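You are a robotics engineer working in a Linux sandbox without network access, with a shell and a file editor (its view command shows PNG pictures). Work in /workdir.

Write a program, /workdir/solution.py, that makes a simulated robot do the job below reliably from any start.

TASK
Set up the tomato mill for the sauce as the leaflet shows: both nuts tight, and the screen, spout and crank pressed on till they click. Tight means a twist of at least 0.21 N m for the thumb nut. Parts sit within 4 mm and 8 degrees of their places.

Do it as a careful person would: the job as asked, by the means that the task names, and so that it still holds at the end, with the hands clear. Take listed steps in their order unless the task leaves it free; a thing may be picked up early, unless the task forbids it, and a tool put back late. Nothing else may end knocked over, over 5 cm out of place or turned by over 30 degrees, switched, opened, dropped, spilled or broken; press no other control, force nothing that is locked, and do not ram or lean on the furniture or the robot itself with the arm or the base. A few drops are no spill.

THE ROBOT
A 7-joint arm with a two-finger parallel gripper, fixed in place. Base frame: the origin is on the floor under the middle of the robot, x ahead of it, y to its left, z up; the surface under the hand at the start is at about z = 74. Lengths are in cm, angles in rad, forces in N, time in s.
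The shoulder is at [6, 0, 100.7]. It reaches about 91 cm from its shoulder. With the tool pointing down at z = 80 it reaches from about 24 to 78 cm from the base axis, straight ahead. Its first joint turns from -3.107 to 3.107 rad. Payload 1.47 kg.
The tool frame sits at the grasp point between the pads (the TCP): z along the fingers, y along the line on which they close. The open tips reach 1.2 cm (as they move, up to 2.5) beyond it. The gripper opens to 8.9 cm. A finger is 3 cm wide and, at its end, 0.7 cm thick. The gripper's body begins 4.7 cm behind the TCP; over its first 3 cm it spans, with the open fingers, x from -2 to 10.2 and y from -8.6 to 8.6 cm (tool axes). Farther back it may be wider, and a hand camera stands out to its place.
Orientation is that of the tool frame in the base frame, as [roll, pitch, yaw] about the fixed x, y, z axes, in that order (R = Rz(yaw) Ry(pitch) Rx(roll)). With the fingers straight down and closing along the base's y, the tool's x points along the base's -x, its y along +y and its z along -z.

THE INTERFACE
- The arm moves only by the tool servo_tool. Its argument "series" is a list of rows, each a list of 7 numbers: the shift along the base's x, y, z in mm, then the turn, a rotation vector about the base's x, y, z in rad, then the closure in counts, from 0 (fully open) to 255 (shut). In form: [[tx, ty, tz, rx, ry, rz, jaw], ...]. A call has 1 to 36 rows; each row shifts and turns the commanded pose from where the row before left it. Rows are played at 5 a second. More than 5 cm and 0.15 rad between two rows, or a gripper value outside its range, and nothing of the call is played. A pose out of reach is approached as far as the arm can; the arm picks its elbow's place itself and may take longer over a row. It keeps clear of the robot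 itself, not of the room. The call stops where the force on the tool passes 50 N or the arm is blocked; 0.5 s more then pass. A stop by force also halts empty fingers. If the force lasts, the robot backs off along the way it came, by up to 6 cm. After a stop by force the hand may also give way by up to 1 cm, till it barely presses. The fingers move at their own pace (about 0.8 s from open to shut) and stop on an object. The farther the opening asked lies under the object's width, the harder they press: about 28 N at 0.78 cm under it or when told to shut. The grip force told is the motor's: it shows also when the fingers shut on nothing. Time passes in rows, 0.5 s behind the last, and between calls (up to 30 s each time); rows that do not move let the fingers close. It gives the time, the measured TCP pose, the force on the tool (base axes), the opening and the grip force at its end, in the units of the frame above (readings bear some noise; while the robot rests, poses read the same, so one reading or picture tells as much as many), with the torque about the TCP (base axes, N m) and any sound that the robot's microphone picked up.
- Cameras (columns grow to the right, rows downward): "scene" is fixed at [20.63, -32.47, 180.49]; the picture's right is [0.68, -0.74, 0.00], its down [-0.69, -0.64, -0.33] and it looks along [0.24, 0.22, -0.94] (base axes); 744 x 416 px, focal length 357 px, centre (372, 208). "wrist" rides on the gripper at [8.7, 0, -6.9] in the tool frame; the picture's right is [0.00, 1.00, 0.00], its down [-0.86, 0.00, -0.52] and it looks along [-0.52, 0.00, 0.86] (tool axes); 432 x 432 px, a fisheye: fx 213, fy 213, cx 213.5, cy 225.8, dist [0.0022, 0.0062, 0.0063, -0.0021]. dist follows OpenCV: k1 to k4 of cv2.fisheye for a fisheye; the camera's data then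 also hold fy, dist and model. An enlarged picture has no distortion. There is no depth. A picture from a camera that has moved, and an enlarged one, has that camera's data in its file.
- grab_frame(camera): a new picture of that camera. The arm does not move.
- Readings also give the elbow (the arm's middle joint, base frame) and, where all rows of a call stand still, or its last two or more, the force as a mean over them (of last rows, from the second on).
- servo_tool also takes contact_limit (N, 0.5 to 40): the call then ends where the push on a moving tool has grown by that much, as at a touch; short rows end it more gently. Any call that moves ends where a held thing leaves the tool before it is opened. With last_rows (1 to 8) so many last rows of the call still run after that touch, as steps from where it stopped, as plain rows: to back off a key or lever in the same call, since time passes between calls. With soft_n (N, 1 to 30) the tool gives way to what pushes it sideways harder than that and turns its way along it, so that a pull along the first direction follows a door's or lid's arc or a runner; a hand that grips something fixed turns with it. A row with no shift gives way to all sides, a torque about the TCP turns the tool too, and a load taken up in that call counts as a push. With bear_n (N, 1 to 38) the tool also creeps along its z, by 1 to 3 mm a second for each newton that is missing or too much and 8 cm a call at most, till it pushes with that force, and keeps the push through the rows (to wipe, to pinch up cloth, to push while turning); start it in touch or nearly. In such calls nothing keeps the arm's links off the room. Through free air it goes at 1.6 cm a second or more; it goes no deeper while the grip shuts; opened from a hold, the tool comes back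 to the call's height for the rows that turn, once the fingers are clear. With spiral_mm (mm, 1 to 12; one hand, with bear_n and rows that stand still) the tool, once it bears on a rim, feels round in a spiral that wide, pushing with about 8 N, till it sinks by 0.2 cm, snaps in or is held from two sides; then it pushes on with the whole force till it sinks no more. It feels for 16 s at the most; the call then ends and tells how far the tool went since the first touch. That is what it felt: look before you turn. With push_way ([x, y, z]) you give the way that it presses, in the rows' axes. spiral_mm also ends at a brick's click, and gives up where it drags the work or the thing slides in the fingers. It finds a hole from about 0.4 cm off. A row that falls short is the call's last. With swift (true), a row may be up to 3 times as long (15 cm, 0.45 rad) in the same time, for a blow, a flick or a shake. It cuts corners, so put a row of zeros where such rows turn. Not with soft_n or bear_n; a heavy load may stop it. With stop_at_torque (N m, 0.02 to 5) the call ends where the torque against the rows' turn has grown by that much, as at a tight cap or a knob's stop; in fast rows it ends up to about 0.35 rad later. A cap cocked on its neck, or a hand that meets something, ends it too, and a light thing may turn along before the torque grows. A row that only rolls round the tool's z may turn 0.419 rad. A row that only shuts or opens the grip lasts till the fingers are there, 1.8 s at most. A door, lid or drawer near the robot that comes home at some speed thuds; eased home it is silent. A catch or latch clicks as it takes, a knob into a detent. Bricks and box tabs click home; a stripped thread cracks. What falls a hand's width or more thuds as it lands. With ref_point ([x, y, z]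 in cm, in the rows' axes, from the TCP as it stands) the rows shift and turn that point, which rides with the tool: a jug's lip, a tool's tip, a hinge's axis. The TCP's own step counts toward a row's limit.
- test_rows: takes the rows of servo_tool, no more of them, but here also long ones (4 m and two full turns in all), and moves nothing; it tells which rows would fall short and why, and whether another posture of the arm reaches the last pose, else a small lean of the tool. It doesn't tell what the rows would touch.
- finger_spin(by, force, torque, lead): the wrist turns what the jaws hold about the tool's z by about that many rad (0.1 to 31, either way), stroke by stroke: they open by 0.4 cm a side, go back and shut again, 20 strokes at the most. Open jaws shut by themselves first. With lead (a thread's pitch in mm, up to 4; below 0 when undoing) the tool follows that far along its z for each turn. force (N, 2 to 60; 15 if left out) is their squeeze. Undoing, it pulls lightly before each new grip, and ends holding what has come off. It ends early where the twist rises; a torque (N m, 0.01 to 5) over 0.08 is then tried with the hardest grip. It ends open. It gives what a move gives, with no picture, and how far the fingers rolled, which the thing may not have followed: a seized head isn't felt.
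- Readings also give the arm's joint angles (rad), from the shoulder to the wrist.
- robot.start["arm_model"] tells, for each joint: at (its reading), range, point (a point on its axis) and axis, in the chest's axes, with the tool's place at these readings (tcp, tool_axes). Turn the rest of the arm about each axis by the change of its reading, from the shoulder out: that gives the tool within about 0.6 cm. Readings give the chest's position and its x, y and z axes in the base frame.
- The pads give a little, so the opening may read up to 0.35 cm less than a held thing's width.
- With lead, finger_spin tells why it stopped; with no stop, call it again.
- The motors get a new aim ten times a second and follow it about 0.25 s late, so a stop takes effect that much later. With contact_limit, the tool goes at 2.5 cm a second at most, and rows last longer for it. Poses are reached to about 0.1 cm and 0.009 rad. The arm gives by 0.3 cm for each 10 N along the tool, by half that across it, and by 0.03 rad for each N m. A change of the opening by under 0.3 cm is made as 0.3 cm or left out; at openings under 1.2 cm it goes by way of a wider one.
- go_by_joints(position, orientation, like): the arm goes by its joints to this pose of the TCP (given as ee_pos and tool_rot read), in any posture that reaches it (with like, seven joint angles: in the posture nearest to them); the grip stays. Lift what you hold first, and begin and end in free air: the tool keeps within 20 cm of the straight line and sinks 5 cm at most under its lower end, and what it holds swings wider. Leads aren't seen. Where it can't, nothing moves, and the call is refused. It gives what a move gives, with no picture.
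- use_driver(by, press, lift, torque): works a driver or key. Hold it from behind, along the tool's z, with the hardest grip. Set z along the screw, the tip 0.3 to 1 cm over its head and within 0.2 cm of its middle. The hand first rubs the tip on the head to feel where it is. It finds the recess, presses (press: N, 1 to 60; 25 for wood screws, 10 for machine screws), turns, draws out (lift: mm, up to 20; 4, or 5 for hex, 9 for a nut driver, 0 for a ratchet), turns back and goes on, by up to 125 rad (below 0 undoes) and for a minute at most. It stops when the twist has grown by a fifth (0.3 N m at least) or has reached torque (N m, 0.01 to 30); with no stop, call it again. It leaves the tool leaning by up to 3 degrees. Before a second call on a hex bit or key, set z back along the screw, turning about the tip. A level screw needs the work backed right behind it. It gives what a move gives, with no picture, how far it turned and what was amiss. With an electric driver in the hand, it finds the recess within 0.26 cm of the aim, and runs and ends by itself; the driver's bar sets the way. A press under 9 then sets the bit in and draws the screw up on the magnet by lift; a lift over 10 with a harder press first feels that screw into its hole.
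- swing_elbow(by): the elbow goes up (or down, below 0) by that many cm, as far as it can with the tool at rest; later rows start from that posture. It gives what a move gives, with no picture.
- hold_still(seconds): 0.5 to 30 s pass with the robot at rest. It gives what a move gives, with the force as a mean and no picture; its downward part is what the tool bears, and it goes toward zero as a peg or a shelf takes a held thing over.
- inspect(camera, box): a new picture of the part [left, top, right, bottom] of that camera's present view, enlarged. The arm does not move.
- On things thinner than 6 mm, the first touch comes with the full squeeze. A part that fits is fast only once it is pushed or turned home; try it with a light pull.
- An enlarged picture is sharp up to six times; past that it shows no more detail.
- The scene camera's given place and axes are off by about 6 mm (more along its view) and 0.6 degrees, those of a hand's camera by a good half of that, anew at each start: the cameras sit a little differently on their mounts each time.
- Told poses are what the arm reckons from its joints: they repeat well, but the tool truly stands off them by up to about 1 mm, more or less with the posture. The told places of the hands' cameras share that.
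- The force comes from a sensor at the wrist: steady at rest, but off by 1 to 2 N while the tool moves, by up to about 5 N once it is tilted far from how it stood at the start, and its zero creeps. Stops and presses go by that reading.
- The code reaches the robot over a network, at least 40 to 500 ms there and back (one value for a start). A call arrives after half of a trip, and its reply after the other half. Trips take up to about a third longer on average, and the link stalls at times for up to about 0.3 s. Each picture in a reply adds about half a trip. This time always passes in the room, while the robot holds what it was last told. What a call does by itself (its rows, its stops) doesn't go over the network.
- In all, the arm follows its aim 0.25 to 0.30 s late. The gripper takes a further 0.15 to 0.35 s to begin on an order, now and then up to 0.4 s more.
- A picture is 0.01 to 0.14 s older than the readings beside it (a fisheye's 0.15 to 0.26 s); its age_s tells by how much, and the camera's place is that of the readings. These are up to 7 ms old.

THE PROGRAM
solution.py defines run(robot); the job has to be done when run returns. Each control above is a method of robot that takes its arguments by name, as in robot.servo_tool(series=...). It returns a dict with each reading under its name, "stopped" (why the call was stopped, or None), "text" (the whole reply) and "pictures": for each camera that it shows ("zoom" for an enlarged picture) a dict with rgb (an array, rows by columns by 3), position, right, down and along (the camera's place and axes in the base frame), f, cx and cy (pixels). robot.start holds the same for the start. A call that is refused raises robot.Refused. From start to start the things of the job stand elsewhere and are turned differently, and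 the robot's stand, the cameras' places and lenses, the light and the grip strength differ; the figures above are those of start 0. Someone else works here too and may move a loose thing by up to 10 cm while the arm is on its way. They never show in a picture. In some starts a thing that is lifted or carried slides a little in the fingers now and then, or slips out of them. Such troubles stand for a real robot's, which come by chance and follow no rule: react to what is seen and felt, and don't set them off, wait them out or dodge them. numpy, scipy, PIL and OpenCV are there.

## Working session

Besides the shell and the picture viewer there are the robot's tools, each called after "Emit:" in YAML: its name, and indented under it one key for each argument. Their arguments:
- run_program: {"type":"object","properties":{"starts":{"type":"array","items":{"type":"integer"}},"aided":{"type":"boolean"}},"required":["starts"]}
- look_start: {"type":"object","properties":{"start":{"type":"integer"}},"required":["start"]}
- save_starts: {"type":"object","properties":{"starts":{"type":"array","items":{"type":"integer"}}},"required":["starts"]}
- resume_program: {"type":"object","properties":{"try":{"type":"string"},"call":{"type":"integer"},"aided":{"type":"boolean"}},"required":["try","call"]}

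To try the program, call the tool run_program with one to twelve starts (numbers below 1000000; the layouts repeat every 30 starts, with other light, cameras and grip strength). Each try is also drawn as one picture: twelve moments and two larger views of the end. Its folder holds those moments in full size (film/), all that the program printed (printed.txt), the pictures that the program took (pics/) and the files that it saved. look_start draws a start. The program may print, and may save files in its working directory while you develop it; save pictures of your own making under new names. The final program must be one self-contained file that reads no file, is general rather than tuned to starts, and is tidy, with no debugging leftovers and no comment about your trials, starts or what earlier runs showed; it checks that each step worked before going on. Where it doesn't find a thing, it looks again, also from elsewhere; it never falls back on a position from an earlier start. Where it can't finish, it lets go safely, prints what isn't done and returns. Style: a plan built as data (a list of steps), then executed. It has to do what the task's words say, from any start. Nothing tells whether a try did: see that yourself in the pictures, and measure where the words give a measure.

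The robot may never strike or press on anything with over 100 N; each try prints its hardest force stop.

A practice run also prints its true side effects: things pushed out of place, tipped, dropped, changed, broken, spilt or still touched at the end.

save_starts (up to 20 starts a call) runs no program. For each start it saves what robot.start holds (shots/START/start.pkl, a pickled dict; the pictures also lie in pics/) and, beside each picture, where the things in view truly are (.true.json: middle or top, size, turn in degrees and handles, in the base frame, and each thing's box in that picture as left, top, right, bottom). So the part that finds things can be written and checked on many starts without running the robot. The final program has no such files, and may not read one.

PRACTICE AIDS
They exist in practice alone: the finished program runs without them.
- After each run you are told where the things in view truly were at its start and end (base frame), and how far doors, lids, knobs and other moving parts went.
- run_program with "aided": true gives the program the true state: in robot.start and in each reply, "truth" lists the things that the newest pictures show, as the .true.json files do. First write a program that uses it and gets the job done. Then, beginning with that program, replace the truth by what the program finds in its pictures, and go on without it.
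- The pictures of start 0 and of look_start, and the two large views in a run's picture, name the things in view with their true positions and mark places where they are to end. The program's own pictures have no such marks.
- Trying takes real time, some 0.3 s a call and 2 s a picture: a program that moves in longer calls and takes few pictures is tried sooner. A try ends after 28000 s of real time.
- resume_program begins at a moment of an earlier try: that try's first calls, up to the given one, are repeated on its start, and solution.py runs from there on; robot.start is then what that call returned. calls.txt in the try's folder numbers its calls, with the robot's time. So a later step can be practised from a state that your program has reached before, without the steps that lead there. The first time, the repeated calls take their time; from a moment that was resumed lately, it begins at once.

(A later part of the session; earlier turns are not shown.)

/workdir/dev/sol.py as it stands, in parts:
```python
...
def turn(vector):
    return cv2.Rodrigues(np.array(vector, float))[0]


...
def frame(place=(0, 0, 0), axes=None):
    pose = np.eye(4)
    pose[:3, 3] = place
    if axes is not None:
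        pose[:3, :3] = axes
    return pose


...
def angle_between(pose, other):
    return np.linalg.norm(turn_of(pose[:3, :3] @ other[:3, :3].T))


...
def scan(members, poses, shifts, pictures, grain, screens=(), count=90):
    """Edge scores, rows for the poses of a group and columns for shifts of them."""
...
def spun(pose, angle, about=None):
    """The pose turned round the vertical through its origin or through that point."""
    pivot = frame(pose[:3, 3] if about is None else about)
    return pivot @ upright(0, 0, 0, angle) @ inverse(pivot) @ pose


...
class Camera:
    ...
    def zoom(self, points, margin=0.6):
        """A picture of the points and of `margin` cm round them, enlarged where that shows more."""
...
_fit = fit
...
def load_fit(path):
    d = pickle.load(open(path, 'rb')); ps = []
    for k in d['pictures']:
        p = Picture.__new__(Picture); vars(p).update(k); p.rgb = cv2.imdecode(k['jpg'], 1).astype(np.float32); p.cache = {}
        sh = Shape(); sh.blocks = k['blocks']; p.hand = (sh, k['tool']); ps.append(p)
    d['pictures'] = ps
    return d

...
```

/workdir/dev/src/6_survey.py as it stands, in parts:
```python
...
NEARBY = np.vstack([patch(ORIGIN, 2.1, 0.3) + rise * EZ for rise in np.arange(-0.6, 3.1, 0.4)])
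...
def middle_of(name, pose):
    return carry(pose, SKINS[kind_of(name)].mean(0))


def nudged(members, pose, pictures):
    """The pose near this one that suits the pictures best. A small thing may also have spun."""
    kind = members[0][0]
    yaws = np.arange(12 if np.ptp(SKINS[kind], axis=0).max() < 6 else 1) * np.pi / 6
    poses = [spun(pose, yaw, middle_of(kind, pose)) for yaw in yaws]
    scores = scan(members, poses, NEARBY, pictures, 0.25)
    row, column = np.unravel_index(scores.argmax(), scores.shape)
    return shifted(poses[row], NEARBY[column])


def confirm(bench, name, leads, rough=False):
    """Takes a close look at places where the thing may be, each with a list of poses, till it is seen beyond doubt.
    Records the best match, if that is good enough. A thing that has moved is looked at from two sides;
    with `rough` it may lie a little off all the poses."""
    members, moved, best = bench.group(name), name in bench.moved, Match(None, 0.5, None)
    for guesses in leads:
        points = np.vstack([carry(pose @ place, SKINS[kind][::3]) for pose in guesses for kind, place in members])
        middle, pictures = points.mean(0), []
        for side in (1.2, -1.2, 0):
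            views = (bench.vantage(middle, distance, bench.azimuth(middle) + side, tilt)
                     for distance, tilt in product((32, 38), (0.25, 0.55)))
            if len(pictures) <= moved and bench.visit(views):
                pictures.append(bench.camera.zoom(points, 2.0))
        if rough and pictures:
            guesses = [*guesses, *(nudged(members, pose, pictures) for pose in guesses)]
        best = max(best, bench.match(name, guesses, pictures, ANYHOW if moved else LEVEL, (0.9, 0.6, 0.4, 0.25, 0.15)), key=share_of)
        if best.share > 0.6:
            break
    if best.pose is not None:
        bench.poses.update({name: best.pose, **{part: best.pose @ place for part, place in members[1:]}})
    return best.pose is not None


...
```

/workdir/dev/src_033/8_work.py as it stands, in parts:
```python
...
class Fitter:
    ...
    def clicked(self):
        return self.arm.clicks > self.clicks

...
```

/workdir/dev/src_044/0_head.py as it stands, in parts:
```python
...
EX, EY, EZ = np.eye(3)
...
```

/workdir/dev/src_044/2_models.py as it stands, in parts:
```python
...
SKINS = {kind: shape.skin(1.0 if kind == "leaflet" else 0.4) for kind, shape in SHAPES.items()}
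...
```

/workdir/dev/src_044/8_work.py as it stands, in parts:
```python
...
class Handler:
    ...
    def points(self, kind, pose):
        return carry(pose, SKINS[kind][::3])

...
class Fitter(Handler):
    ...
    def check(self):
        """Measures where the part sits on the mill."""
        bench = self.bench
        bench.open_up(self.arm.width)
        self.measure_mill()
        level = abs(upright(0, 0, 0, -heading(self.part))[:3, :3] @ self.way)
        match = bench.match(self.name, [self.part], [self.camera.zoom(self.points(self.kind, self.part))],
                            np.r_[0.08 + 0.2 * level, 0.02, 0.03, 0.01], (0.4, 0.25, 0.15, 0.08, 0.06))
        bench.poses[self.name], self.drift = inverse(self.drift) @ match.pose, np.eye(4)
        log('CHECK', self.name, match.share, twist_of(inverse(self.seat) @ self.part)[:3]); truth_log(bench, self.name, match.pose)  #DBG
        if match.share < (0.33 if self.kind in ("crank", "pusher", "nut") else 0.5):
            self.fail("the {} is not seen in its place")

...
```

View /tmp/m0.png

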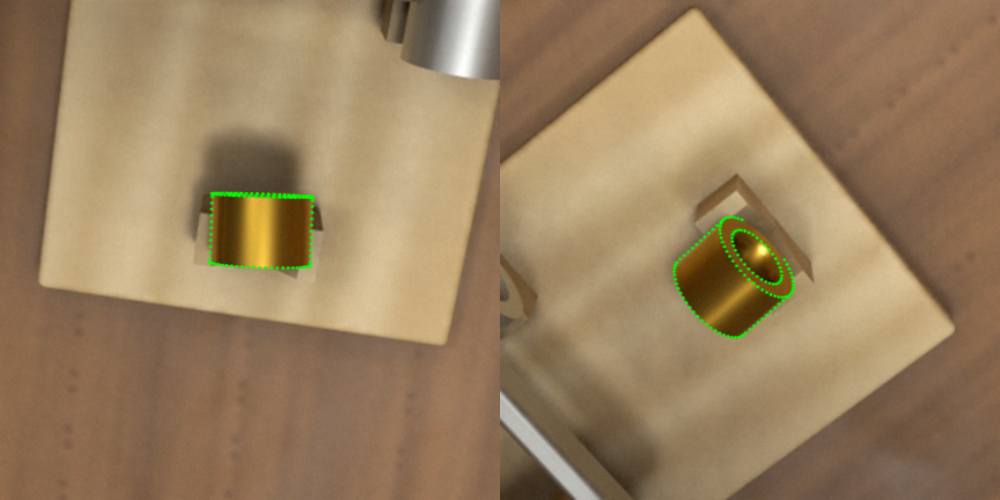

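```bash
cd /workdir/dev; python3 - <<'E'
p='src/6_survey.py'; s=open(p).read()
old=s[s.index('def nudged('):s.index('def confirm(')]
s=s.replace(old,'''def nudged(members, pose, pictures):
    """The pose, shifted a little to where it suits the pictures best; for a small thing, in each of many headings."""
    kind = members[0][0]
    yaws = np.arange(12 if np.ptp(SKINS[kind], axis=0).max() < 6 else 1) * np.pi / 6
    poses = [spun(pose, yaw, middle_of(kind, pose)) for yaw in yaws]
    return map(shifted, poses, NEARBY[scan(members, poses, NEARBY, pictures, 0.25).argmax(1)])


''')
s=s.replace("guesses = [*guesses, *(nudged(members, pose, pictures) for pose in guesses)]","guesses = list(chain(guesses, *(nudged(members, pose, pictures) for pose in guesses)))")
open(p,'w').write(s)
p='src/8_work.py'; s=open(p).read()
old='''        match = bench.match(self.name, [self.part], [self.camera.zoom(self.points(self.kind, self.part))],
'''
new='''        sags = (0, 0.07, -0.07) if self.kind == "crank" and not self.locked else (0,)
        match = bench.match(self.name, [self.part @ frame(axes=turn(EY * sag)) for sag in sags],
                            [self.camera.zoom(self.points(self.kind, self.part))],
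'''
assert old in s
s=s.replace(old,new).replace('"""Measures where the part sits on the mill."""','"""Measures where the part sits on the mill. The crank may hang askew till it has clicked."""')
open(p,'w').write(s)
E
python3 build.py; cat src/0_head.py; grep -n '"crank"' -A5 src/2_models.py | head -20
cd ../runs; for r in 042* 044*; do grep -B1 "^CHECK crank" $r/log.txt | grep -m1 "^ fit" | sed "s/^/$r/" | cut -c1-150; done
```

```text
"""Sets up the tomato mill as its leaflet shows.

Every part is found by matching a model of its edges to pictures from the hand camera, gripped,
measured again in the fingers, brought to its seat under a force limit and checked there.
Lengths are in cm, angles in rad, forces in N. A pose is a 4 x 4 matrix.
"""
import re
from contextlib import suppress
from copy import copy
from dataclasses import dataclass
from itertools import chain, compress, islice, product

import cv2
import numpy as np
from scipy.spatial import cKDTree
from scipy.spatial.transform import Rotation

EX, EY, EZ = np.eye(3)
TABLE = 74.0
66:    "crank": crank_shape(),
67-    "bowl": pot_shape(4.5),
68-    "cup": pot_shape(2.8),
69-    "screen": Shape().lathe(ORIGIN, EX, [(10.8, 1.1, ""), (1.5, 2.5, ""), (1.5, 2.95, ""), (0, 3.07, "o"), (0, 3.4, "o-"),
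70-                                         (1.6, 3.4, "o"), (1.6, 2.77, "-"), (10.8, 1.4, "o-"), (12.4, 1.39, "o"),
71-                                         (12.4, 1.08, "o"), (10.8, 1.08, "")]),
--
98:    "rest": {"crank": frame((1.4, 3.5, 3.05), turn(EX * -1.56)), "bush": frame((6.2, 0, 2.98))},
99-}
100-
101-
102-# ---------------------------------------------------------------- the hand
103-
042_start30 fit97 crank share 0.55 [50.8  12.95 86.59] yaw -74.7 moved [-0.08  0.    0.  ] [ 0.05 -4.92 -0.06]  n1 first 0.55
042_start31 fit98 crank share 0.51 [26.85 49.94 86.51] yaw -29.5 moved [-0.08  0.02 -0.  ] [ 0.33 -3.32  0.04]  n1 first 0.51
042_start35 fit94 crank share 0.55 [50.68 12.98 86.57] yaw -74.5 moved [-0.1  -0.01  0.  ] [ 0.04 -5.2   0.08]  n1 first 0.55
042_start49 fit100 crank share 0.57 [26.76 55.04 86.55] yaw -30.1 moved [-0.12  0.02 -0.  ] [ 0.67 -4.38 -0.44]  n1 first 0.57
042_start53 fit94 crank share 0.57 [36.79 45.03 86.55] yaw -29.7 moved [-0.09 -0.01 -0.02] [-0.36 -4.94 -0.03]  n1 first 0.57
042_start54 fit93 crank share 0.60 [31.75 44.99 86.55] yaw -29.9 moved [-0.13  0.02 -0.  ] [ 0.98 -4.91 -0.14]  n1 first 0.60
042_start55 fit102 crank share 0.48 [21.58 55.11 86.57] yaw -30.1 moved [-0.12 -0.   -0.  ] [ 0.98 -4.28 -0.38]  n1 first 0.48
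042_start57 fit101 crank share 0.60 [26.78 50.05 86.57] yaw -29.7 moved [-0.11  0.01 -0.  ] [-0.39 -5.21  0.02]  n1 first 0.60
042_start58 fit100 crank share 0.45 [26.78 55.01 86.57] yaw -29.8 moved [-0.09 -0.02  0.03] [-0.32 -3.59 -0.05]  n1 first 0.45
042_start59 fit94 crank share 0.55 [50.74 12.98 86.55] yaw -74.6 moved [-0.07 -0.01 -0.02] [ 0.51 -4.66 -0.03]  n1 first 0.55
044_start33 fit96 crank share 0.57 [31.7  45.18 86.55] yaw -29.5 moved [-0.13  0.   -0.  ] [-0.41 -5.27  0.03]  n1 first 0.57
044_start34 fit101 crank share 0.50 [26.85 55.05 86.54] yaw -30.8 moved [-0.04  0.06 -0.  ] [ 1.52 -4.29 -0.78]  n1 first 0.50
044_start36 fit97 crank share 0.60 [ 49.96 -31.95  86.59] yaw -119.7 moved [-0.11  0.   -0.02] [ 0.67 -5.21 -0.01]  n1 first 0.60
044_start39 fit93 crank share 0.40 [50.71 20.1  86.63] yaw -74.6 moved [-0.11 -0.01  0.03] [-0.74 -3.21  0.3 ]  n1 first 0.40
044_start42 fit100 crank share 0.56 [31.53 49.98 86.5 ] yaw -29.7 moved [-0.14  0.04  0.  ] [-0.51 -5.58 -0.08]  n1 first 0.56
044_start44 fit100 crank share 0.58 [31.85 50.07 86.55] yaw -29.9 moved [-0.14 -0.01 -0.02] [ 0.49 -5.25  0.12]  n1 first 0.58
044_start47 fit99 crank share 0.49 [26.88 54.96 86.54] yaw -30.1 moved [-0.1   0.01  0.  ] [ 0.96 -3.63 -0.18]  n1 first 0.49
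044_start48 fit97 crank share 0.23 [50.75 40.99 86.45] yaw -74.6 moved [ 0.03 -0.04 -0.08] [-0.84 -0.1   0.17]  n1 first 0.23
044_start56 fit102 crank share 0.56 [31.88 45.17 86.6 ] yaw -30.0 moved [-0.11  0.01 -0.  ] [ 0.79 -4.51 -0.2 ]  n1 first 0.56
044_start82 fit94 crank share 0.43 [50.79 19.95 86.6 ] yaw -74.5 moved [-0.18 -0.05  0.02] [-1.07 -4.28  0.4 ]  n1 first 0.43
044_start85 fit96 crank share 0.51 [21.78 54.89 86.57] yaw -29.5 moved [-0.09  0.02  0.  ] [ 0.35 -4.   -0.22]  n1 first 0.51
```

```bash
cd /workdir/dev; sed -i 's/sags = (0, 0.07, -0.07) if/sags = (0, -0.08) if/' src/8_work.py; python3 build.py
cat > /tmp/ex3.py <<'E'
import os; os.chdir('/tmp')
exec(open('/workdir/dev/sol.py').read())
for r,n in (('044_start48',97),('044_start39',93),('044_start82',94),('042_start58',100),('044_start47',99),('044_start33',96)):
    d=load_fit(f'/workdir/runs/{r}/fits/{n:03d}.pkl'); out=[]
    for sag in (0,-0.08):
        p=d['pose']@frame(axes=turn(EY*sag))
        m=_fit(d['members'],p,d['pictures'],d['slack'],d['pivot'],d['reaches'],d['screens']); out.append((round(m.share,2),np.degrees(angle_between(m.pose,d['pose'])).round(1),(m.pose-d['pose'])[:3,3].round(2).tolist()))
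    print(r,out)
E
python3 /tmp/ex3.py; ./mk 044_start32 t392 9 "FIRST=8"; cat x5.py
```

```text
044_start48 [(np.float64(0.25), np.float64(0.8), [-0.03, -0.05, -0.09]), (np.float64(0.54), np.float64(4.4), [0.02, 0.02, 0.02])]
044_start39 [(np.float64(0.4), np.float64(3.4), [-0.04, 0.1, 0.03]), (np.float64(0.49), np.float64(4.6), [-0.01, 0.1, 0.05])]
044_start82 [(np.float64(0.43), np.float64(4.5), [-0.09, 0.16, 0.02]), (np.float64(0.52), np.float64(5.6), [-0.05, 0.15, 0.05])]
042_start58 [(np.float64(0.44), np.float64(3.5), [-0.09, 0.03, 0.02]), (np.float64(0.42), np.float64(4.0), [-0.09, 0.04, 0.02])]
044_start47 [(np.float64(0.49), np.float64(4.0), [-0.07, 0.06, 0.0]), (np.float64(0.53), np.float64(4.6), [-0.07, 0.06, -0.0])]
044_start33 [(np.float64(0.57), np.float64(5.3), [-0.11, 0.07, -0.0]), (np.float64(0.58), np.float64(5.4), [-0.12, 0.06, 0.0])]
== state t392 at call 392
def run(robot):
    b = load_state(robot, STATE); fitters = {}
    try:
        for i, step in list(enumerate(PLAN))[FIRST:LAST]:
            save_state(b, i); log('== step', step.part)
            f = fitters[step.part] = Fitter(b, step)
            carry_out(f, (lambda: f.fail('resumed')) if i == FIRST and '_t' in STATE else f.attempt)
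        if LAST == 12:
            save_state(b, 12); log('== review')
            for name in TO_REVIEW:
                f = fitters.get(name) or Fitter(b, STEPS[name]); f.tight = True
                carry_out(f, f.review)
        log('ALL DONE')
    except (Trouble, Hopeless) as t:
        give_up(b); print(t)
```

Emit:
resume_program:
  try: "044_start32"
  call: 392

```text
start 32: the program ran to its end; ended at 969 s after 38 calls; force stops 0; side effects: none; picture: runs/045_start32/film.png
truly, at the start (base frame, cm): mill housing middle [51.8, 40.6, 78.3], turned -60.0 degrees; mill worm middle [71.2, -22.7, 79.0], turned -20.0 degrees; spacer bush middle [33.1, 26.2, 77.0], turned -89.0 degrees; hopper middle [47.3, -33.3, 77.7], turned -67.0 degrees; tomato pusher middle [57.6, 24.8, 79.4], turned -46.0 degrees; pulp bowl middle [42.4, -14.9, 76.5], turned -82.0 degrees; skin cup middle [38.9, 15.4, 76.5], turned -167.0 degrees; thumb nut middle [46.3, -2.7, 75.0], turned -150.0 degrees; thumb nut middle [29.6, 16.4, 75.0], turned 72.0 degrees; cone screen middle [61.6, -20.7, 79.1], turned 81.0 degrees; skin spout middle [65.2, -32.1, 79.0], turned 96.0 degrees; mill crank middle [31.1, 34.6, 77.1], turned 14.0 degrees; crank rest middle [31.6, 32.3, 75.2], turned -76.0 degrees
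truly, at the end (base frame, cm): mill housing middle [52.7, 13.0, 87.4], turned 18.0 degrees; mill worm middle [53.5, 10.2, 86.5], turned -162.0 degrees; spacer bush middle [51.2, 18.6, 86.5], turned 15.0 degrees; hopper middle [47.3, -33.3, 77.7], turned -67.0 degrees; tomato pusher middle [57.6, 24.8, 79.4], turned -46.0 degrees; pulp bowl middle [55.3, 3.5, 77.9], turned -51.0 degrees; skin cup middle [57.8, -5.8, 77.9], turned 114.0 degrees; thumb nut middle [47.3, 10.4, 84.7], turned 37.0 degrees; thumb nut middle [58.5, 13.4, 84.7], turned 56.0 degrees; cone screen middle [55.4, 3.2, 86.6], turned 16.0 degrees; skin spout middle [57.3, -3.6, 86.6], turned -166.0 degrees; mill crank middle [31.1, 34.6, 77.1], turned 14.0 degrees; crank rest middle [31.6, 32.3, 75.2], turned -76.0 degrees; leaflet middle [83.6, 12.4, 87.3], turned -76.0 degrees
bush: resumed
```

```bash
cd /workdir/dev; grep "^ fit\|CHECK\|TROUBLE" ../runs/045_start32/log.txt | cut -c1-150; cat build.py; python3 build.py final; wc ../solution.py; python3 -m pyflakes ../solution.py 2>&1 | head; grep -n "DBG\|log(" ../solution.py | head; awk '{ if (length($0)>130) c++ } END {print c}' ../solution.py
```

```text
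TROUBLE resumed
 fit1 bush share 0.82 [32.96 26.8  76.95] yaw -69.6 moved [-0.61 -0.11 -0.13] [  0.6  -13.35   6.81]  n13 first 0.27
 fit2 bush share 0.79 [32.95 26.84 76.96] yaw -69.6 moved [-0.04  0.01  0.01] [-0.    1.34  0.02]  n1 first 0.79
 fit3 bush share 0.83 [32.96 26.83 76.96] yaw -69.7 moved [ 0.01  0.01 -0.  ] [ 0.01  0.23 -0.06]  n1 first 0.83
 fit4 bush share 0.85 [49.89 23.52 86.51] yaw -74.6 moved [-0.01  0.01 -0.03] [-0.    0.04  0.  ]  n1 first 0.85
 fit5 bowl+cup+nut+housing+nut+screen+spout+worm share 0.59 [-0.11  0.27 -0.01] yaw -0.2 moved [ 0.    0.07 -0.03] [ 0.04  0.04 -0.15]  0.2s
 fit6 bush share 0.83 [51.17 18.65 86.55] yaw -74.4 moved [-0. -0.  0.] [ 0.    0.01 -0.04]  n1 first 0.83
 fit7 bowl+cup+nut+housing+nut+screen+spout+worm share 0.77 [ 0.06  0.02 -0.02] yaw 0.1 moved [-0.01  0.02  0.02] [ 0.03 -0.03  0.05]  0.2s
 fit8 bush share 0.76 [51.22 18.65 86.53] yaw -74.6 moved [ 0.06  0.02 -0.05] [0.   0.4  0.06]  n1 first 0.76
CHECK bush 0.761 [ 0.06  0.02 -0.05]
import glob,sys,re
def source(final=False,extra=None):
    t='\n\n'.join(open(f).read().rstrip('\n')+'\n' for f in sorted(glob.glob('/workdir/dev/src/[0-8]*.py')))
    if final: return ''.join(l for l in t.splitlines(True) if '#DBG' not in l)
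    for f in sorted(glob.glob('/workdir/dev/src/9*.py')): t+='\n\n'+open(f).read()
    if extra: t+='\n\n'+open(extra).read()
    return t
def nodebug(): return source(final=True)
if __name__=='__main__':
    a=sys.argv[1:]
    t=source(final='final' in a,extra=next((x for x in a if x.endswith('.py')),None))
    compile(t,'solution.py','exec'); open('/workdir/solution.py','w').write(t); open("/workdir/dev/sol.py","w").write(source())
 1942 11416 94293 ../solution.py
python3.13: No module named pyflakes
587:        log = np.log(picture.blurred(1.0) + 6)
17
```

```bash
cd /workdir; sed -n '1,/^# -* seeing/p' solution.py
```

```text
"""Sets up the tomato mill as its leaflet shows.

Every part is found by matching a model of its edges to pictures from the hand camera, gripped,
measured again in the fingers, brought to its seat under a force limit and checked there.
Lengths are in cm, angles in rad, forces in N. A pose is a 4 x 4 matrix.
"""
import re
from contextlib import suppress
from copy import copy
from dataclasses import dataclass
from itertools import chain, compress, islice, product

import cv2
import numpy as np
from scipy.spatial import cKDTree
from scipy.spatial.transform import Rotation

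EX, EY, EZ = np.eye(3)
TABLE = 74.0


# ---------------------------------------------------------------- geometry

def unit(v):
    v = np.asarray(v, float)
    return v / np.linalg.norm(v, axis=-1, keepdims=True)


def cross(a, b):
    return np.array([a[1] * b[2] - a[2] * b[1], a[2] * b[0] - a[0] * b[2], a[0] * b[1] - a[1] * b[0]])


def across(axis):
    u = unit(cross(axis, (0.3, 0.5, 0.8)))
    return u, cross(axis, u)


def turn(vector):
    return cv2.Rodrigues(np.array(vector, float))[0]


def turn_of(matrix):
    return Rotation.from_matrix(matrix).as_rotvec()


def squared(axes):
    """The rotation that has three rounded axes for its columns."""
    return Rotation.from_matrix(np.transpose(axes)).as_matrix()


def wrap(angle):
    return (angle + np.pi) % (2 * np.pi) - np.pi


def frame(place=(0, 0, 0), axes=None):
    pose = np.eye(4)
    pose[:3, 3] = place
    if axes is not None:
        pose[:3, :3] = axes
    return pose


def upright(x, y, z, yaw=0.0):
    return frame((x, y, z), turn(EZ * yaw))


def inverse(pose):
    return frame(-pose[:3, :3].T @ pose[:3, 3], pose[:3, :3].T)


def carry(pose, points):
    return np.asarray(points, float) @ pose[:3, :3].T + pose[:3, 3]


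def shifted(pose, shift):
    return frame(pose[:3, 3] + shift, pose[:3, :3])


def heading(pose):
    return np.arctan2(pose[1, 0], pose[0, 0])


def apart(a, b):
    """The level distance between two points."""
    return np.hypot(a[0] - b[0], a[1] - b[1])


def angle_between(pose, other):
    return np.linalg.norm(turn_of(pose[:3, :3] @ other[:3, :3].T))


def twist(step):
    return frame(step[:3], turn(step[3:]))


def twist_of(pose):
    return np.r_[pose[:3, 3], turn_of(pose[:3, :3])]


class Shape:
    """A body of turned surfaces and blocks, which knows the edges that it shows to an eye."""

    def __init__(self):
        self.cones, self.blocks, self.rims, self.flanks, self.bars, self.curves = [], [], [], [], [], []

    def lathe(self, origin, axis, profile):
        """Profile rows: (along, radius, marks); 'o' draws the circle, '-' the flank to the next row."""
        origin, axis = np.array(origin, float), np.array(axis, float)
        for i, (t, r, marks) in enumerate(profile):
            if "o" in marks:
                self.rims.append((origin + t * axis, axis, r))
            if i + 1 < len(profile):
                cone = (origin, axis, t, r, *profile[i + 1][:2])
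                self.cones.append(cone)
                if "-" in marks:
                    self.flanks.append(cone)
        return self

    def block(self, low, high, faces=""):
        """Faces whose borders are drawn: X, Y, Z for the high side, x, y, z for the low one."""
        ends = np.array([low, high], float)
        self.blocks.append(ends)
        for face in faces:
            k = "xyz".index(face.lower())
            corners = np.empty((4, 3))
            corners[:, k] = ends[int(face.isupper()), k]
            corners[:, (k + 1) % 3] = ends[[0, 1, 1, 0], (k + 1) % 3]
            corners[:, (k + 2) % 3] = ends[[0, 0, 1, 1], (k + 2) % 3]
            self.bars += [(corners[i], corners[i - 1]) for i in range(4)]
        return self

    @property
    def length(self):
        """Of all its edges together."""
        return (sum(2 * np.pi * r for _, _, r in self.rims) + sum(2 * abs(cone[4] - cone[2]) for cone in self.flanks)
                + sum(np.linalg.norm(b - a) for a, b in self.bars) + sum(length for _, length in self.curves))

    def skin(self, gap=0.4):
        """Points all over the surface."""
        def steps(a, b):
            return np.linspace(a, b, int(abs(b - a) / gap) + 2)

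        points = []
        for origin, axis, t0, r0, t1, r1 in self.cones:
            u, v = across(axis)
            for s in np.linspace(0, 1, int(np.hypot(t1 - t0, r1 - r0) / gap) + 2):
                r = r0 + s * (r1 - r0)
                a = np.linspace(0, 2 * np.pi, int(2 * np.pi * r / gap) + 3)[1:, None]
                points.append(origin + (t0 + s * (t1 - t0)) * axis + r * (np.cos(a) * u + np.sin(a) * v))
        for low, high in self.blocks:
            grid = np.stack(np.meshgrid(*map(steps, low, high)), -1).reshape(-1, 3)
            points.append(grid[((grid == low) | (grid == high)).any(1)])
        return np.vstack(points)

    def edges(self, eye, gap):
        """Points on the edges that the body itself leaves in view, and their tangents."""
        points, tangents, nudges = [], [], []

        def spread(length, least):
            count = max(least, int(length / gap))
            return (np.arange(count)[:, None] + 0.5) / count

        def line(a, b, nudge):
            s = spread(np.linalg.norm(b - a), 2)
            points.append(a + s * (b - a))
            tangents.append(unit(b - a) + 0 * s)
            nudges.append(nudge + 0 * s)

        for centre, axis, r in self.rims:
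            u, v = across(axis)
            a = 2 * np.pi * spread(2 * np.pi * r, 10)
            points.append(centre + r * (np.cos(a) * u + np.sin(a) * v))
            tangents.append(np.cos(a) * v - np.sin(a) * u)
            nudges.append(0 * points[-1])
        for origin, axis, t0, r0, t1, r1 in self.flanks:
            height = (eye - origin) @ axis
            out = eye - origin - height * axis
            away = np.linalg.norm(out) + 1e-6
            cos = (r0 + (r1 - r0) / (t1 - t0) * (height - t0)) / away
            for side in (-1, 1):
                c = np.clip(cos, -1, 1)
                radial = (c * out + side * np.sqrt(1 - c * c) * cross(axis, out)) / away
                nudge = radial * (0.04 if abs(cos) < 1 else -0.3)
                line(origin + t0 * axis + r0 * radial, origin + t1 * axis + r1 * radial, nudge)
        for a, b in self.bars:
            line(a, b, np.zeros(3))
        for curve, length in self.curves:
            s = spread(length, 12)[:, 0]
            points.append(curve(s))
            tangents.append(unit(curve(s + 1e-4) - points[-1]))
            nudges.append(0 * points[-1])
        points, tangents = np.vstack(points), np.vstack(tangents)
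        seen = ~self.hides(points + np.vstack(nudges), eye)
        return points[seen], tangents[seen]

    def hides(self, points, eye, margin=0.0):
        """Which of the points this body hides from the eye."""
        far = np.linalg.norm(eye - points, axis=1)
        way = (eye - points) / far[:, None]
        hidden = np.zeros(len(points), bool)
        with np.errstate(divide="ignore", invalid="ignore"):
            for low, high in self.blocks:
                a, b = (low - margin - points) / way, (high + margin - points) / way
                enter, leave = np.minimum(a, b).max(1), np.maximum(a, b).min(1)
                hidden |= (leave - np.maximum(enter, 0) > 0.03) & (enter < far)
            for origin, axis, t0, r0, t1, r1 in self.cones:
                h, dh = (points - origin) @ axis, way @ axis
                p, d = points - origin - np.outer(h, axis), way - np.outer(dh, axis)
                if abs(t1 - t0) < 1e-6:
                    s = (t0 - h) / dh
                    r = np.linalg.norm(p + s[:, None] * d, axis=1)
                    hidden |= (s > 0.03) & (s < far) & (r > min(r0, r1)) & (r < max(r0, r1) + margin)
                    continue
                slope = (r1 - r0) / (t1 - t0)
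                r, dr = r0 + margin + slope * (h - t0), slope * dh
                a, b, c = (d * d).sum(1) - dr * dr, (p * d).sum(1) - r * dr, (p * p).sum(1) - r * r
                root = np.sqrt(b * b - a * c)
                for s in ((-b - root) / a, (root - b) / a):
                    t = h + s * dh
                    hidden |= (s > 0.03) & (s < far) & (t > min(t0, t1)) & (t < max(t0, t1))
        return hidden


# ---------------------------------------------------------------- the things
# Parts that go on the mill's axis have x along it, toward the bowls. The others have z up.

ORIGIN = (0, 0, 0)


def base_shape():
    shape = Shape().block((-4.97, -6.17, 0), (22.76, 6.17, 1.19), "Z").block((-2.29, -7.29, 8.4), (2.29, 7.29, 9.0), "Z")
    shape.lathe(ORIGIN, EZ, [(1.2, 3.05, ""), (1.45, 3.05, "o"), (2.4, 1.73, "-"), (8.4, 1.73, "")])
    for side in (-1, 1):
        shape.lathe((0, 5.8 * side, 0), EZ, [(9.0, 0.28, "-"), (10.97, 0.28, "o"), (10.97, 0, "")])
        for x in (-3.8, 21.6):
            shape.lathe((x, 5.0 * side, 0), EZ, [(1.2, 0.39, ""), (1.5, 0.39, "o"), (1.5, 0, "")])
    for x, r in ((8.7, 4.28), (18.3, 2.56)):
        shape.lathe((x, 0, 0), EZ, [(1.2, r + 0.42, ""), (1.7, r + 0.42, ""), (1.7, r, ""), (1.21, r, "o")])
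    return shape


def housing_shape():
    shape = Shape().block((-2.38, -7.39, -3.5), (2.38, 7.39, -2.92), "Z")
    for side in (-1, 1):
        shape.lathe((0, 5.8 * side, 0), EZ, [(-2.91, 0.38, "o")])
    shape.lathe(ORIGIN, EX, [(-4.4, 0.6, ""), (-6.2, 0.6, ""), (-6.2, 1.29, "o-"), (-4.4, 1.29, ""), (-4.4, 2.9, "o-"),
                             (4.0, 2.9, "o"), (4.0, 2.6, "o"), (3.6, 2.42, ""), (-3.2, 2.42, ""), (-3.2, 0.6, "")])
    return shape.lathe(ORIGIN, EZ, [(1.6, 2.4, "-"), (5.2, 2.4, "o"), (5.2, 2.11, "o"), (2.0, 2.11, "")])


def worm_shape():
    def flight(offset):
        def curve(s):
            t, a = 0.6 + 14.4 * s, 14.4 * np.pi * s
            r = np.interp(t, (7.24, 15.4), (2.33, 1.04))
            return np.column_stack([t + offset, r * np.cos(a), r * np.sin(a)])
        return curve, 80

    shape = Shape().lathe(ORIGIN, EX, [(-6.6, 0, ""), (-6.6, 0.4, "o"), (-6.45, 0.5, "-"), (0, 0.5, ""), (0, 2.33, "o"),
                                       (0.3, 2.33, "o"), (0.3, 2.2, ""), (7.24, 2.2, ""), (15.4, 0.9, ""),
                                       (15.4, 0.84, "-"), (16.4, 0.61, "o"), (16.4, 0, "")])
    shape.curves += [flight(-0.13), flight(0.13)]
    return shape


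def crank_shape():
    shape = Shape().block((-1.8, -0.7, -7.47), (-1.36, 0.7, -1.0), "yY")
    shape.lathe(ORIGIN, EX, [(-1.4, 0, ""), (-1.4, 0.55, ""), (-0.2, 0.55, ""), (0, 0.73, "o"), (0, 1.2, "o-"),
                             (-2.0, 1.2, "o"), (-2.0, 0, "")])
    return shape.lathe((0, 0, -7), EX, [(-1.8, 0.8, ""), (-2.4, 1.1, "-"), (-7.0, 1.1, ""), (-7.6, 0.8, "o"), (-7.6, 0, "")])


def pot_shape(r):
    return Shape().lathe(ORIGIN, EZ, [(0, 0, ""), (0, r - 0.52, "o-"), (1.6, r, "-"), (4.96, r, "o"), (4.96, r - 0.3, "o"),
                                      (1.6, r - 0.3, ""), (0.3, r - 0.8, ""), (0.3, 0, "")])


def holder_shape(length, breadth, cradles):
    shape = Shape().block((-length / 2, -breadth / 2, 0), (length / 2, breadth / 2, 0.65), "Z")
    for x, y, thick, wide, top in cradles:
        shape.block((x - thick / 2, y - wide / 2, 0.65), (x + thick / 2, y + wide / 2, top))
    return shape


SHAPES = {
    "base": base_shape(),
    "housing": housing_shape(),
    "worm": worm_shape(),
    "crank": crank_shape(),
    "bowl": pot_shape(4.5),
    "cup": pot_shape(2.8),
    "screen": Shape().lathe(ORIGIN, EX, [(10.8, 1.1, ""), (1.5, 2.5, ""), (1.5, 2.95, ""), (0, 3.07, "o"), (0, 3.4, "o-"),
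                                         (1.6, 3.4, "o"), (1.6, 2.77, "-"), (10.8, 1.4, "o-"), (12.4, 1.39, "o"),
                                         (12.4, 1.08, "o"), (10.8, 1.08, "")]),
    "spout": Shape().lathe(ORIGIN, EX, [(1.5, 1.0, ""), (1.5, 1.42, ""), (0, 1.53, "o"), (0, 1.8, "o"), (0.3, 1.8, "o-"),
                                        (0.9, 1.8, "o-"), (4.2, 1.8, "o"), (4.2, 1.0, ""), (1.5, 1.0, "")]),
    "bush": Shape().lathe(ORIGIN, EX, [(-0.55, 0.58, ""), (-0.75, 0.74, "o"), (-0.75, 1.1, "o-"), (0.75, 1.1, "o"),
                                       (0.75, 0.74, "o"), (0.55, 0.58, ""), (-0.55, 0.58, "")]),
    "hopper": Shape().lathe(ORIGIN, EZ, [(0, 1.68, "o"), (0, 2.0, ""), (1.6, 2.0, ""), (1.6, 2.6, ""), (5.55, 6.0, "o-"),
                                         (7.4, 6.0, "o"), (7.4, 5.64, "o"), (5.6, 5.64, ""), (1.8, 2.3, ""),
                                         (1.8, 1.68, "o"), (0, 1.68, "")]),
    "pusher": Shape().lathe(ORIGIN, EZ, [(0, 0, ""), (0, 1.43, "o-"), (2.4, 1.43, ""), (2.4, 2.1, "o"), (3.0, 2.1, "o"),
                                         (3.0, 1.19, "-"), (10.3, 1.22, ""), (10.82, 0.9, "o"), (10.82, 0, "")]),
    "nut": Shape().lathe(ORIGIN, EZ, [(0, 0.41, "o"), (0, 0.79, "o"), (0.7, 0.79, ""), (0.7, 1.28, "o-"), (1.85, 1.28, ""),
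                                      (2.0, 1.2, "o"), (2.0, 0.325, "o"), (0, 0.41, "")]),
    "rack": holder_shape(25, 15.9, [(-9.4, 4.55, 0.8, 1.8, 4.72), (0.6, 4.55, 0.8, 5.1, 3.75), (-10.7, -3.95, 0.8, 6.6, 3.2),
                                    (0.1, -3.95, 0.8, 3.3, 4.25), (5.2, -3.95, 0.8, 4.1, 4.03), (8.2, -3.95, 0.8, 4.1, 4.03)]),
    "rest": holder_shape(17, 10, [(6.2, 0, 1.2, 2.8, 2.4), (0.6, 3.5, 1.2, 3.0, 2.4), (-1.6, -3.5, 0.9, 2.8, 2.4),
                                  (-5.2, -3.5, 0.9, 2.8, 2.4)]),
    "leaflet": Shape().block((-21, 0, -0.2), (21, 30.5, 0), "Z"),
}
SKINS = {kind: shape.skin(1.0 if kind == "leaflet" else 0.4) for kind, shape in SHAPES.items()}
# The leaflet, and the corners of the free table top, as seen from the mill's base, which is bolted down.
LEAFLET = frame((7, 21, 0), turn(EX * 1.055))
WORK_AREA = np.array([(-62, -27.3), (56, 40)])

# Where parts lie on their holders.
CRADLED = {
    "rack": {"worm": frame((-5.4, 4.55, 4.98), turn(EX * 2.17)), "screen": frame((-11.5, -3.95, 5.1), turn(EY * 0.012)),
             "spout": frame((4.6, -3.95, 5.0))},
    "rest": {"crank": frame((1.4, 3.5, 3.05), turn(EX * -1.56)), "bush": frame((6.2, 0, 2.98))},
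}


# ---------------------------------------------------------------- the hand

WIDEST, FINGER_BREADTH = 8.88, 3.0


def tip_reach(width):
    """How far the fingertips stand beyond the TCP; they swing on links."""
    return np.sqrt(5.5 ** 2 - (width / 2 - 0.89) ** 2) - 3.0


def hand_shape(width):
    tip, half = tip_reach(width), width / 2
    shape = Shape().block((-2, -5.3, -10), (2, 5.3, -4.7)).block((-4.5, -5.3, -24), (4.5, 5.3, -10))
    shape.block((-5.2, -1.7, -10.8), (-2, 1.7, -6.8))
    for side in (-1, 1):
        for x, inner, outer, back, front in ((1.5, 0, 0.75, 4.0, 0), (0.9, 0.3, 1.4, 4.0, 1.2), (0.9, 0.3, 2.3, 5.5, 2.8),
                                             (1.1, 0.3, 3.5, 7.5, 4.5), (1.1, 0, 4.6, 11, 6.5)):
            ys = sorted((side * (half + inner), side * (half + outer)))
            shape.block((-x, ys[0], tip - back), (x, ys[1], tip - front))
    return shape


CAMERA_BLOCKS = [np.array([(7.0, -1.8, -10.5), (10.6, 1.8, -5.8)]), np.array([(2, -1.8, -14), (12.5, 1.8, -7.7)])]


def hand_room(tool, width, cloud, most=3.0):
    """The least distance from the hand and its camera to the points or the table."""
    blocks = np.array(hand_shape(width).blocks + CAMERA_BLOCKS)
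    middle, half = blocks.mean(1), (blocks[:, 1] - blocks[:, 0]) / 2
    room = (carry(tool, middle)[:, 2] - half @ abs(tool[2, :3])).min() - TABLE
    points = carry(inverse(tool), cloud)
    points = points[((points > blocks[:, 0].min(0) - most) & (points < blocks[:, 1].max(0) + most)).all(1)]
    for m, h in zip(middle, half):
        out = abs(points - m) - h
        out = out[out.max(1) < most]
        if len(out):
            room = min(room, (np.linalg.norm(np.maximum(out, 0), axis=1) + np.minimum(out.max(1), 0)).min())
    return min(room, most)


# ---------------------------------------------------------------- seeing
```

```bash
cd /workdir; cat dev/src/7_grip.py
```

```text
# ---------------------------------------------------------------- choosing grips

@dataclass(eq=False)
class Grip:
    """The tool's pose in the part's frame, the width held, the opening to come with, and how much it is shunned."""
    tool: np.ndarray
    width: float
    opening: float
    cost: float


def grips(point, width, depths, spare=1.6, pitches=(0,), rolls=(0,), yaw=0.0, cost=0.0, back_cost=0.0):
    """Grips from above that close along the part's y, with the tips `depth` past the point.
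    The camera is on the side of +x, or, at `back_cost`, on the other."""
    found = []
    for depth, pitch, roll, back in product(depths, pitches, rolls, (0, 1)):
        axes = turn(EZ * yaw) @ turn(EX * roll) @ turn(EY * pitch) @ DOWN @ turn(EZ * np.pi * back)
        found.append(Grip(frame(np.add(point, (depth - tip_reach(width)) * axes[:, 2]), axes), width, min(width + spare, WIDEST),
                          cost + back * back_cost + 2 * abs(depth - depths[0]) + 3 * abs(pitch)))
    return found


LEANS = (0, 0.2, -0.2, 0.4, -0.4)
# The steeply slanted grips serve to set a toppled part right.
GRIPS = {
    "bowl": grips((0, 4.21, 4.96), 0.58, (2.0,), 2.4, LEANS[:3]),
    "cup": grips((0, 0, 4.96), 5.6, (2.2,), 1.8, LEANS[:3]) + grips((0, 2.4, 4.96), 0.8, (2.0,), 1.6, cost=2)
    + grips((0, 0, 3.5), 5.6, (1.0,), 1.8, (0.65, 0.8, 0.95)) + grips((0, 0, 2.2), 5.6, (0.8,), 1.8, (2.2, 2.35, 2.5)),
    "housing": grips(ORIGIN, 5.8, (0.9,), 1.8, LEANS[:3], (0, 0.15, -0.15)),
    "nut": grips((0, 0, 2), 2.6, (1.65, 1.1), 1.8, LEANS) + grips((0, 0, 1.3), 2.6, (0.1,), 1.8, (0.8, 0.9))
    + grips((0, 0, 0.3), 2.6, (0.62,), 1.8, (2.25, 2.35)),
    "worm": [grip for x, pitches in ((3.9, LEANS[:3]), (4.4, (-0.2, -0.3, -0.4)), (5.0, (-0.3, -0.4)))
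             for grip in grips((x, 0, 0), 4.66, (0.9, 0.6), 1.4, pitches, back_cost=2)],
    "screen": grips((1.6, 0, 0), 6.8, (1.0, 0.7), 1.6, LEANS[:3], back_cost=2),
    "spout": [grip for x in (2.1, 2.6) for grip in grips((x, 0, 0), 3.6, (0.7, 0.45, 0.2), 1.4, LEANS, back_cost=2)]
    + grips((2.1, 0, 0), 3.6, (0.6,), 1.4, (0.8, -0.8)),
    "bush": grips((-0.8, 0, 0), 2.2, (0.42,), 1.4, yaw=np.pi, back_cost=2)
    + grips((-0.45, 0, -1.2), 2.2, (0.0,), 1.4, (-0.8,)) + grips((-0.72, 0, -0.26), 2.2, (0.0,), 1.4, (-0.5,)),
    "crank": [grip for lean, down, depths in ((1.05, 3.5, (0.7, 0.1)), (0.92, 3.8, (0.7, 0.0)), (0.79, 4.15, (0.7, -0.1)),
                                              (1.56, 3.8, (0.5,)), (1.8, 3.8, (0.3,)))
              for grip in grips((-1.58, 0, -down), 0.44, depths, 1.2, (-lean,), yaw=np.pi / 2, cost=-3 * lean)],
    "hopper": grips((0, 5.72, 7.4), 0.56, (1.6,), 1.8, (*LEANS[:3], 0.45, -0.45)),
    "pusher": grips((0, 0, 10.8), 2.38, (2.8,), 2.0, LEANS[:3]) + grips((0, 0, 8.5), 2.38, (0.3,), 2.0, (0.85, 1.0)),
}
SPINS = {"bowl": EZ, "cup": EZ, "nut": EZ, "hopper": EZ, "pusher": EZ, "worm": EX, "screen": EX, "spout": EX, "bush": EX}


@dataclass
class Stance:
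    """A tool pose at work, the poses that lead to it, the first of them first, and the postures for those."""
    path: list
    postures: list
    cost: float


def lean_of(tool):
    return np.arccos(np.clip(-tool[2, 2], -1, 1))


def backed(tool, distance):
    return shifted(tool, -distance * tool[:3, 2])


def rolled(tool, angle):
    return tool @ upright(0, 0, 0, angle)


def spins_of(kind, pose, under):
    """The poses that serve as well as this one; a lying part keeps its side `under` roughly down."""
    if kind not in SPINS:
        return [pose]
    axis, down = SPINS[kind], -pose[2, :3]
    if abs(axis @ down) > 0.5:
        angles = np.arange(24) * np.pi / 12
    else:
        angles = np.arctan2(axis @ cross(under, down), cross(axis, under) @ cross(axis, down)) + np.arange(-6, 7) * 0.1
    return [pose @ frame(axes=turn(axis * angle)) for angle in angles]


def best_stance(bench, paths, width, cloud, most=np.inf, drawback=lambda path: 0.0):
    """Of the tool paths, the one with the best mix of upright hand, room and easy posture."""
    best = Stance([], [], most)
    for cost, path in sorted(((4 * lean_of(path[-1]) ** 2 + drawback(path), path) for path in paths), key=lambda item: item[0]):
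        if cost >= best.cost or lean_of(path[-1]) > 1.1:
            break
        near = cloud[np.linalg.norm(cloud - path[-1][:3, 3], axis=1) < 32]
        room = min(hand_room(tool, width, near, 2.0) for tool in path[::-1])
        cost += 0.5 / max(room, 0.01) - 0.25
        postures = room > 0.08 and cost < best.cost and bench.arm.chain.follow([path[0], path[-1]])
        if postures:
            joints = postures[-1]
            cost += 0.5 * abs(joints[2]) + 0.05 * joints[6] ** 2 + 2 * max(0.0, 0.9 - joints[3])
            if cost < best.cost:
                best = Stance(path, postures, cost)
    return best if best.path else None


def approach(tool):
    """The way down to a grip, from where the part is seen well."""
    rise = (OVER_LOOSE_THINGS + 2 - tool[2, 3]) / max(-tool[2, 2], 0.75)
    return [backed(tool, distance) for distance in (rise if rise > 7 else 4.5, 4.0, 1.5, 0.0)]
```

```bash
cd /workdir; cat > /tmp/unused.py <<'E'
import ast,collections,re
src=open('/workdir/solution.py').read(); t=ast.parse(src)
uses=collections.Counter()
for n in ast.walk(t):
    if isinstance(n,ast.Name) and isinstance(n.ctx,ast.Load): uses[n.id]+=1
    if isinstance(n,ast.Attribute) and isinstance(n.ctx,ast.Load): uses[n.attr]+=1
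for n in ast.walk(t):
    if isinstance(n,(ast.FunctionDef,ast.ClassDef)) and not uses[n.name] and not n.name.startswith('__'): print('unused def',n.name)
    if isinstance(n,ast.alias) and not uses[(n.asname or n.name)]: print('unused import',n.name)
    if isinstance(n,ast.Attribute) and isinstance(n.ctx,ast.Store) and not uses[n.attr]: print('unused attr',n.attr)
for n in t.body:
    if isinstance(n,ast.Assign):
        for x in ast.walk(n):
            if isinstance(x,ast.Name) and isinstance(x.ctx,ast.Store) and not uses[x.id]: print('unused global',x.id)
for f in ast.walk(t):
    if isinstance(f,ast.FunctionDef):
        loads={x.id for x in ast.walk(f) if isinstance(x,ast.Name) and isinstance(x.ctx,ast.Load)}
        st={x.id for x in ast.walk(f) if isinstance(x,ast.Name) and isinstance(x.ctx,ast.Store)}|{a.arg for a in f.args.args}
        for v in st-loads-{'_','self'}: print('unused local',f.name,v)
for i,l in enumerate(src.splitlines(),1):
    if len(l)>130: print(i,len(l),l.strip()[:200])
E
python3 /tmp/unused.py; awk '{ if (length($0)>120) c++ } END {print c}' solution.py
```

```text
unused def twist_of
593 133 picture.cache["tints"] = values - np.median(sample[(warm >= np.percentile(warm, 40)) & (warm <= np.percentile(warm, 85))], 0)
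650 134 "housing": [Look(frame((0, 0, 3.5)), "grey", np.array([(x, y, -2.9) for x in (-1.5, 1.5) for y in (-6.6, -5, 5, 6.6)]), 0.4, 60)],
656 134 "cup": [Look(STANDING, "grey", ring(1.2, 4.9), 0.25), Look(lying((1.6, 2.8), (4.96, 2.8), EZ), "steel", spine(EZ, 1, 4), 0.3, 36),
658 131 "hopper": [Look(STANDING, "white", ring(4.0, 7.0), 0.3), Look(lying((0, 2), (5.55, 6), EZ), "steel", ring(3.0, 5.0), 0.4, 48)],
661 132 "nut": [Look(STANDING, "black", ring(0.8, 2.0), 0.2), Look(lying((0.7, 1.3), (1.8, 1.3), EZ), "black", ring(0.6, 1.2), 0.2, 24),
910 133 return [name for name in self.poses if name not in (*self.mill, *CRADLED, "leaflet", self.held) and not self.holder_of(name)]
930 135 return max((fit(self.group(name), pose @ frame(axes=turn(EX * roll)), pictures, np.add(slack, (0, 0, 0, len(rolls) > 1, 0, 0)),
952 143 self.arm.jaws(next((width for width in widths if min(hand_room(tool, width, cloud) for tool in (self.arm.tool, *tools)) > 1.2), least))
1118 133 best = max(best, bench.match(name, guesses, pictures, ANYHOW if moved else LEVEL, (0.9, 0.6, 0.4, 0.25, 0.15)), key=share_of)
1358 140 paths = [[shifted(tool, -self.way * distance) for distance in (step.run, step.sight, step.stop if step.push else max(step.stop, 0))]
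1392 131 return self.choose(pose, None if self.step.parent in self.bench.mill and pose[2, :3] @ usual.rest[2, :3] > 0.99 else usual)
1474 136 return fit(bench.group(self.name), pose, [picture], (0.05 if small else 0.2, 0.1, 0.2, 0.01, 0.02 if small else 0.06, 0.01),
1498 138 places = sorted(patch(shoulder, 68, 4.0), key=lambda place: apart(place, self.part[:3, 3]) + 2 * abs(apart(place, shoulder) - 48))
1523 137 bench.poses[self.name], bench.held = self.lined_up(self.part, frame((*self.part[:2, 3], pose[2, 3]), pose[:3, :3])), None
1753 131 stance = best_stance(bench, paths, 0, bench.cloud([self.name]), drawback=lambda path: float(path[0][:3, 0] @ self.way > 0))
1782 137 paths = [approach(self.seat @ grip.tool) for grip in grips((bush[0] - 0.9 - FINGER_BREADTH / 2, 0, 0), 1.0, (0.7,), rolls=LEANS)]
1800 136 return self.seat @ frame(toe + turn(EX * roll) @ (1.1 * EZ - width / 2 * slant[:, 0]) - tip_reach(width) * axes[:, 2], axes)
61
```

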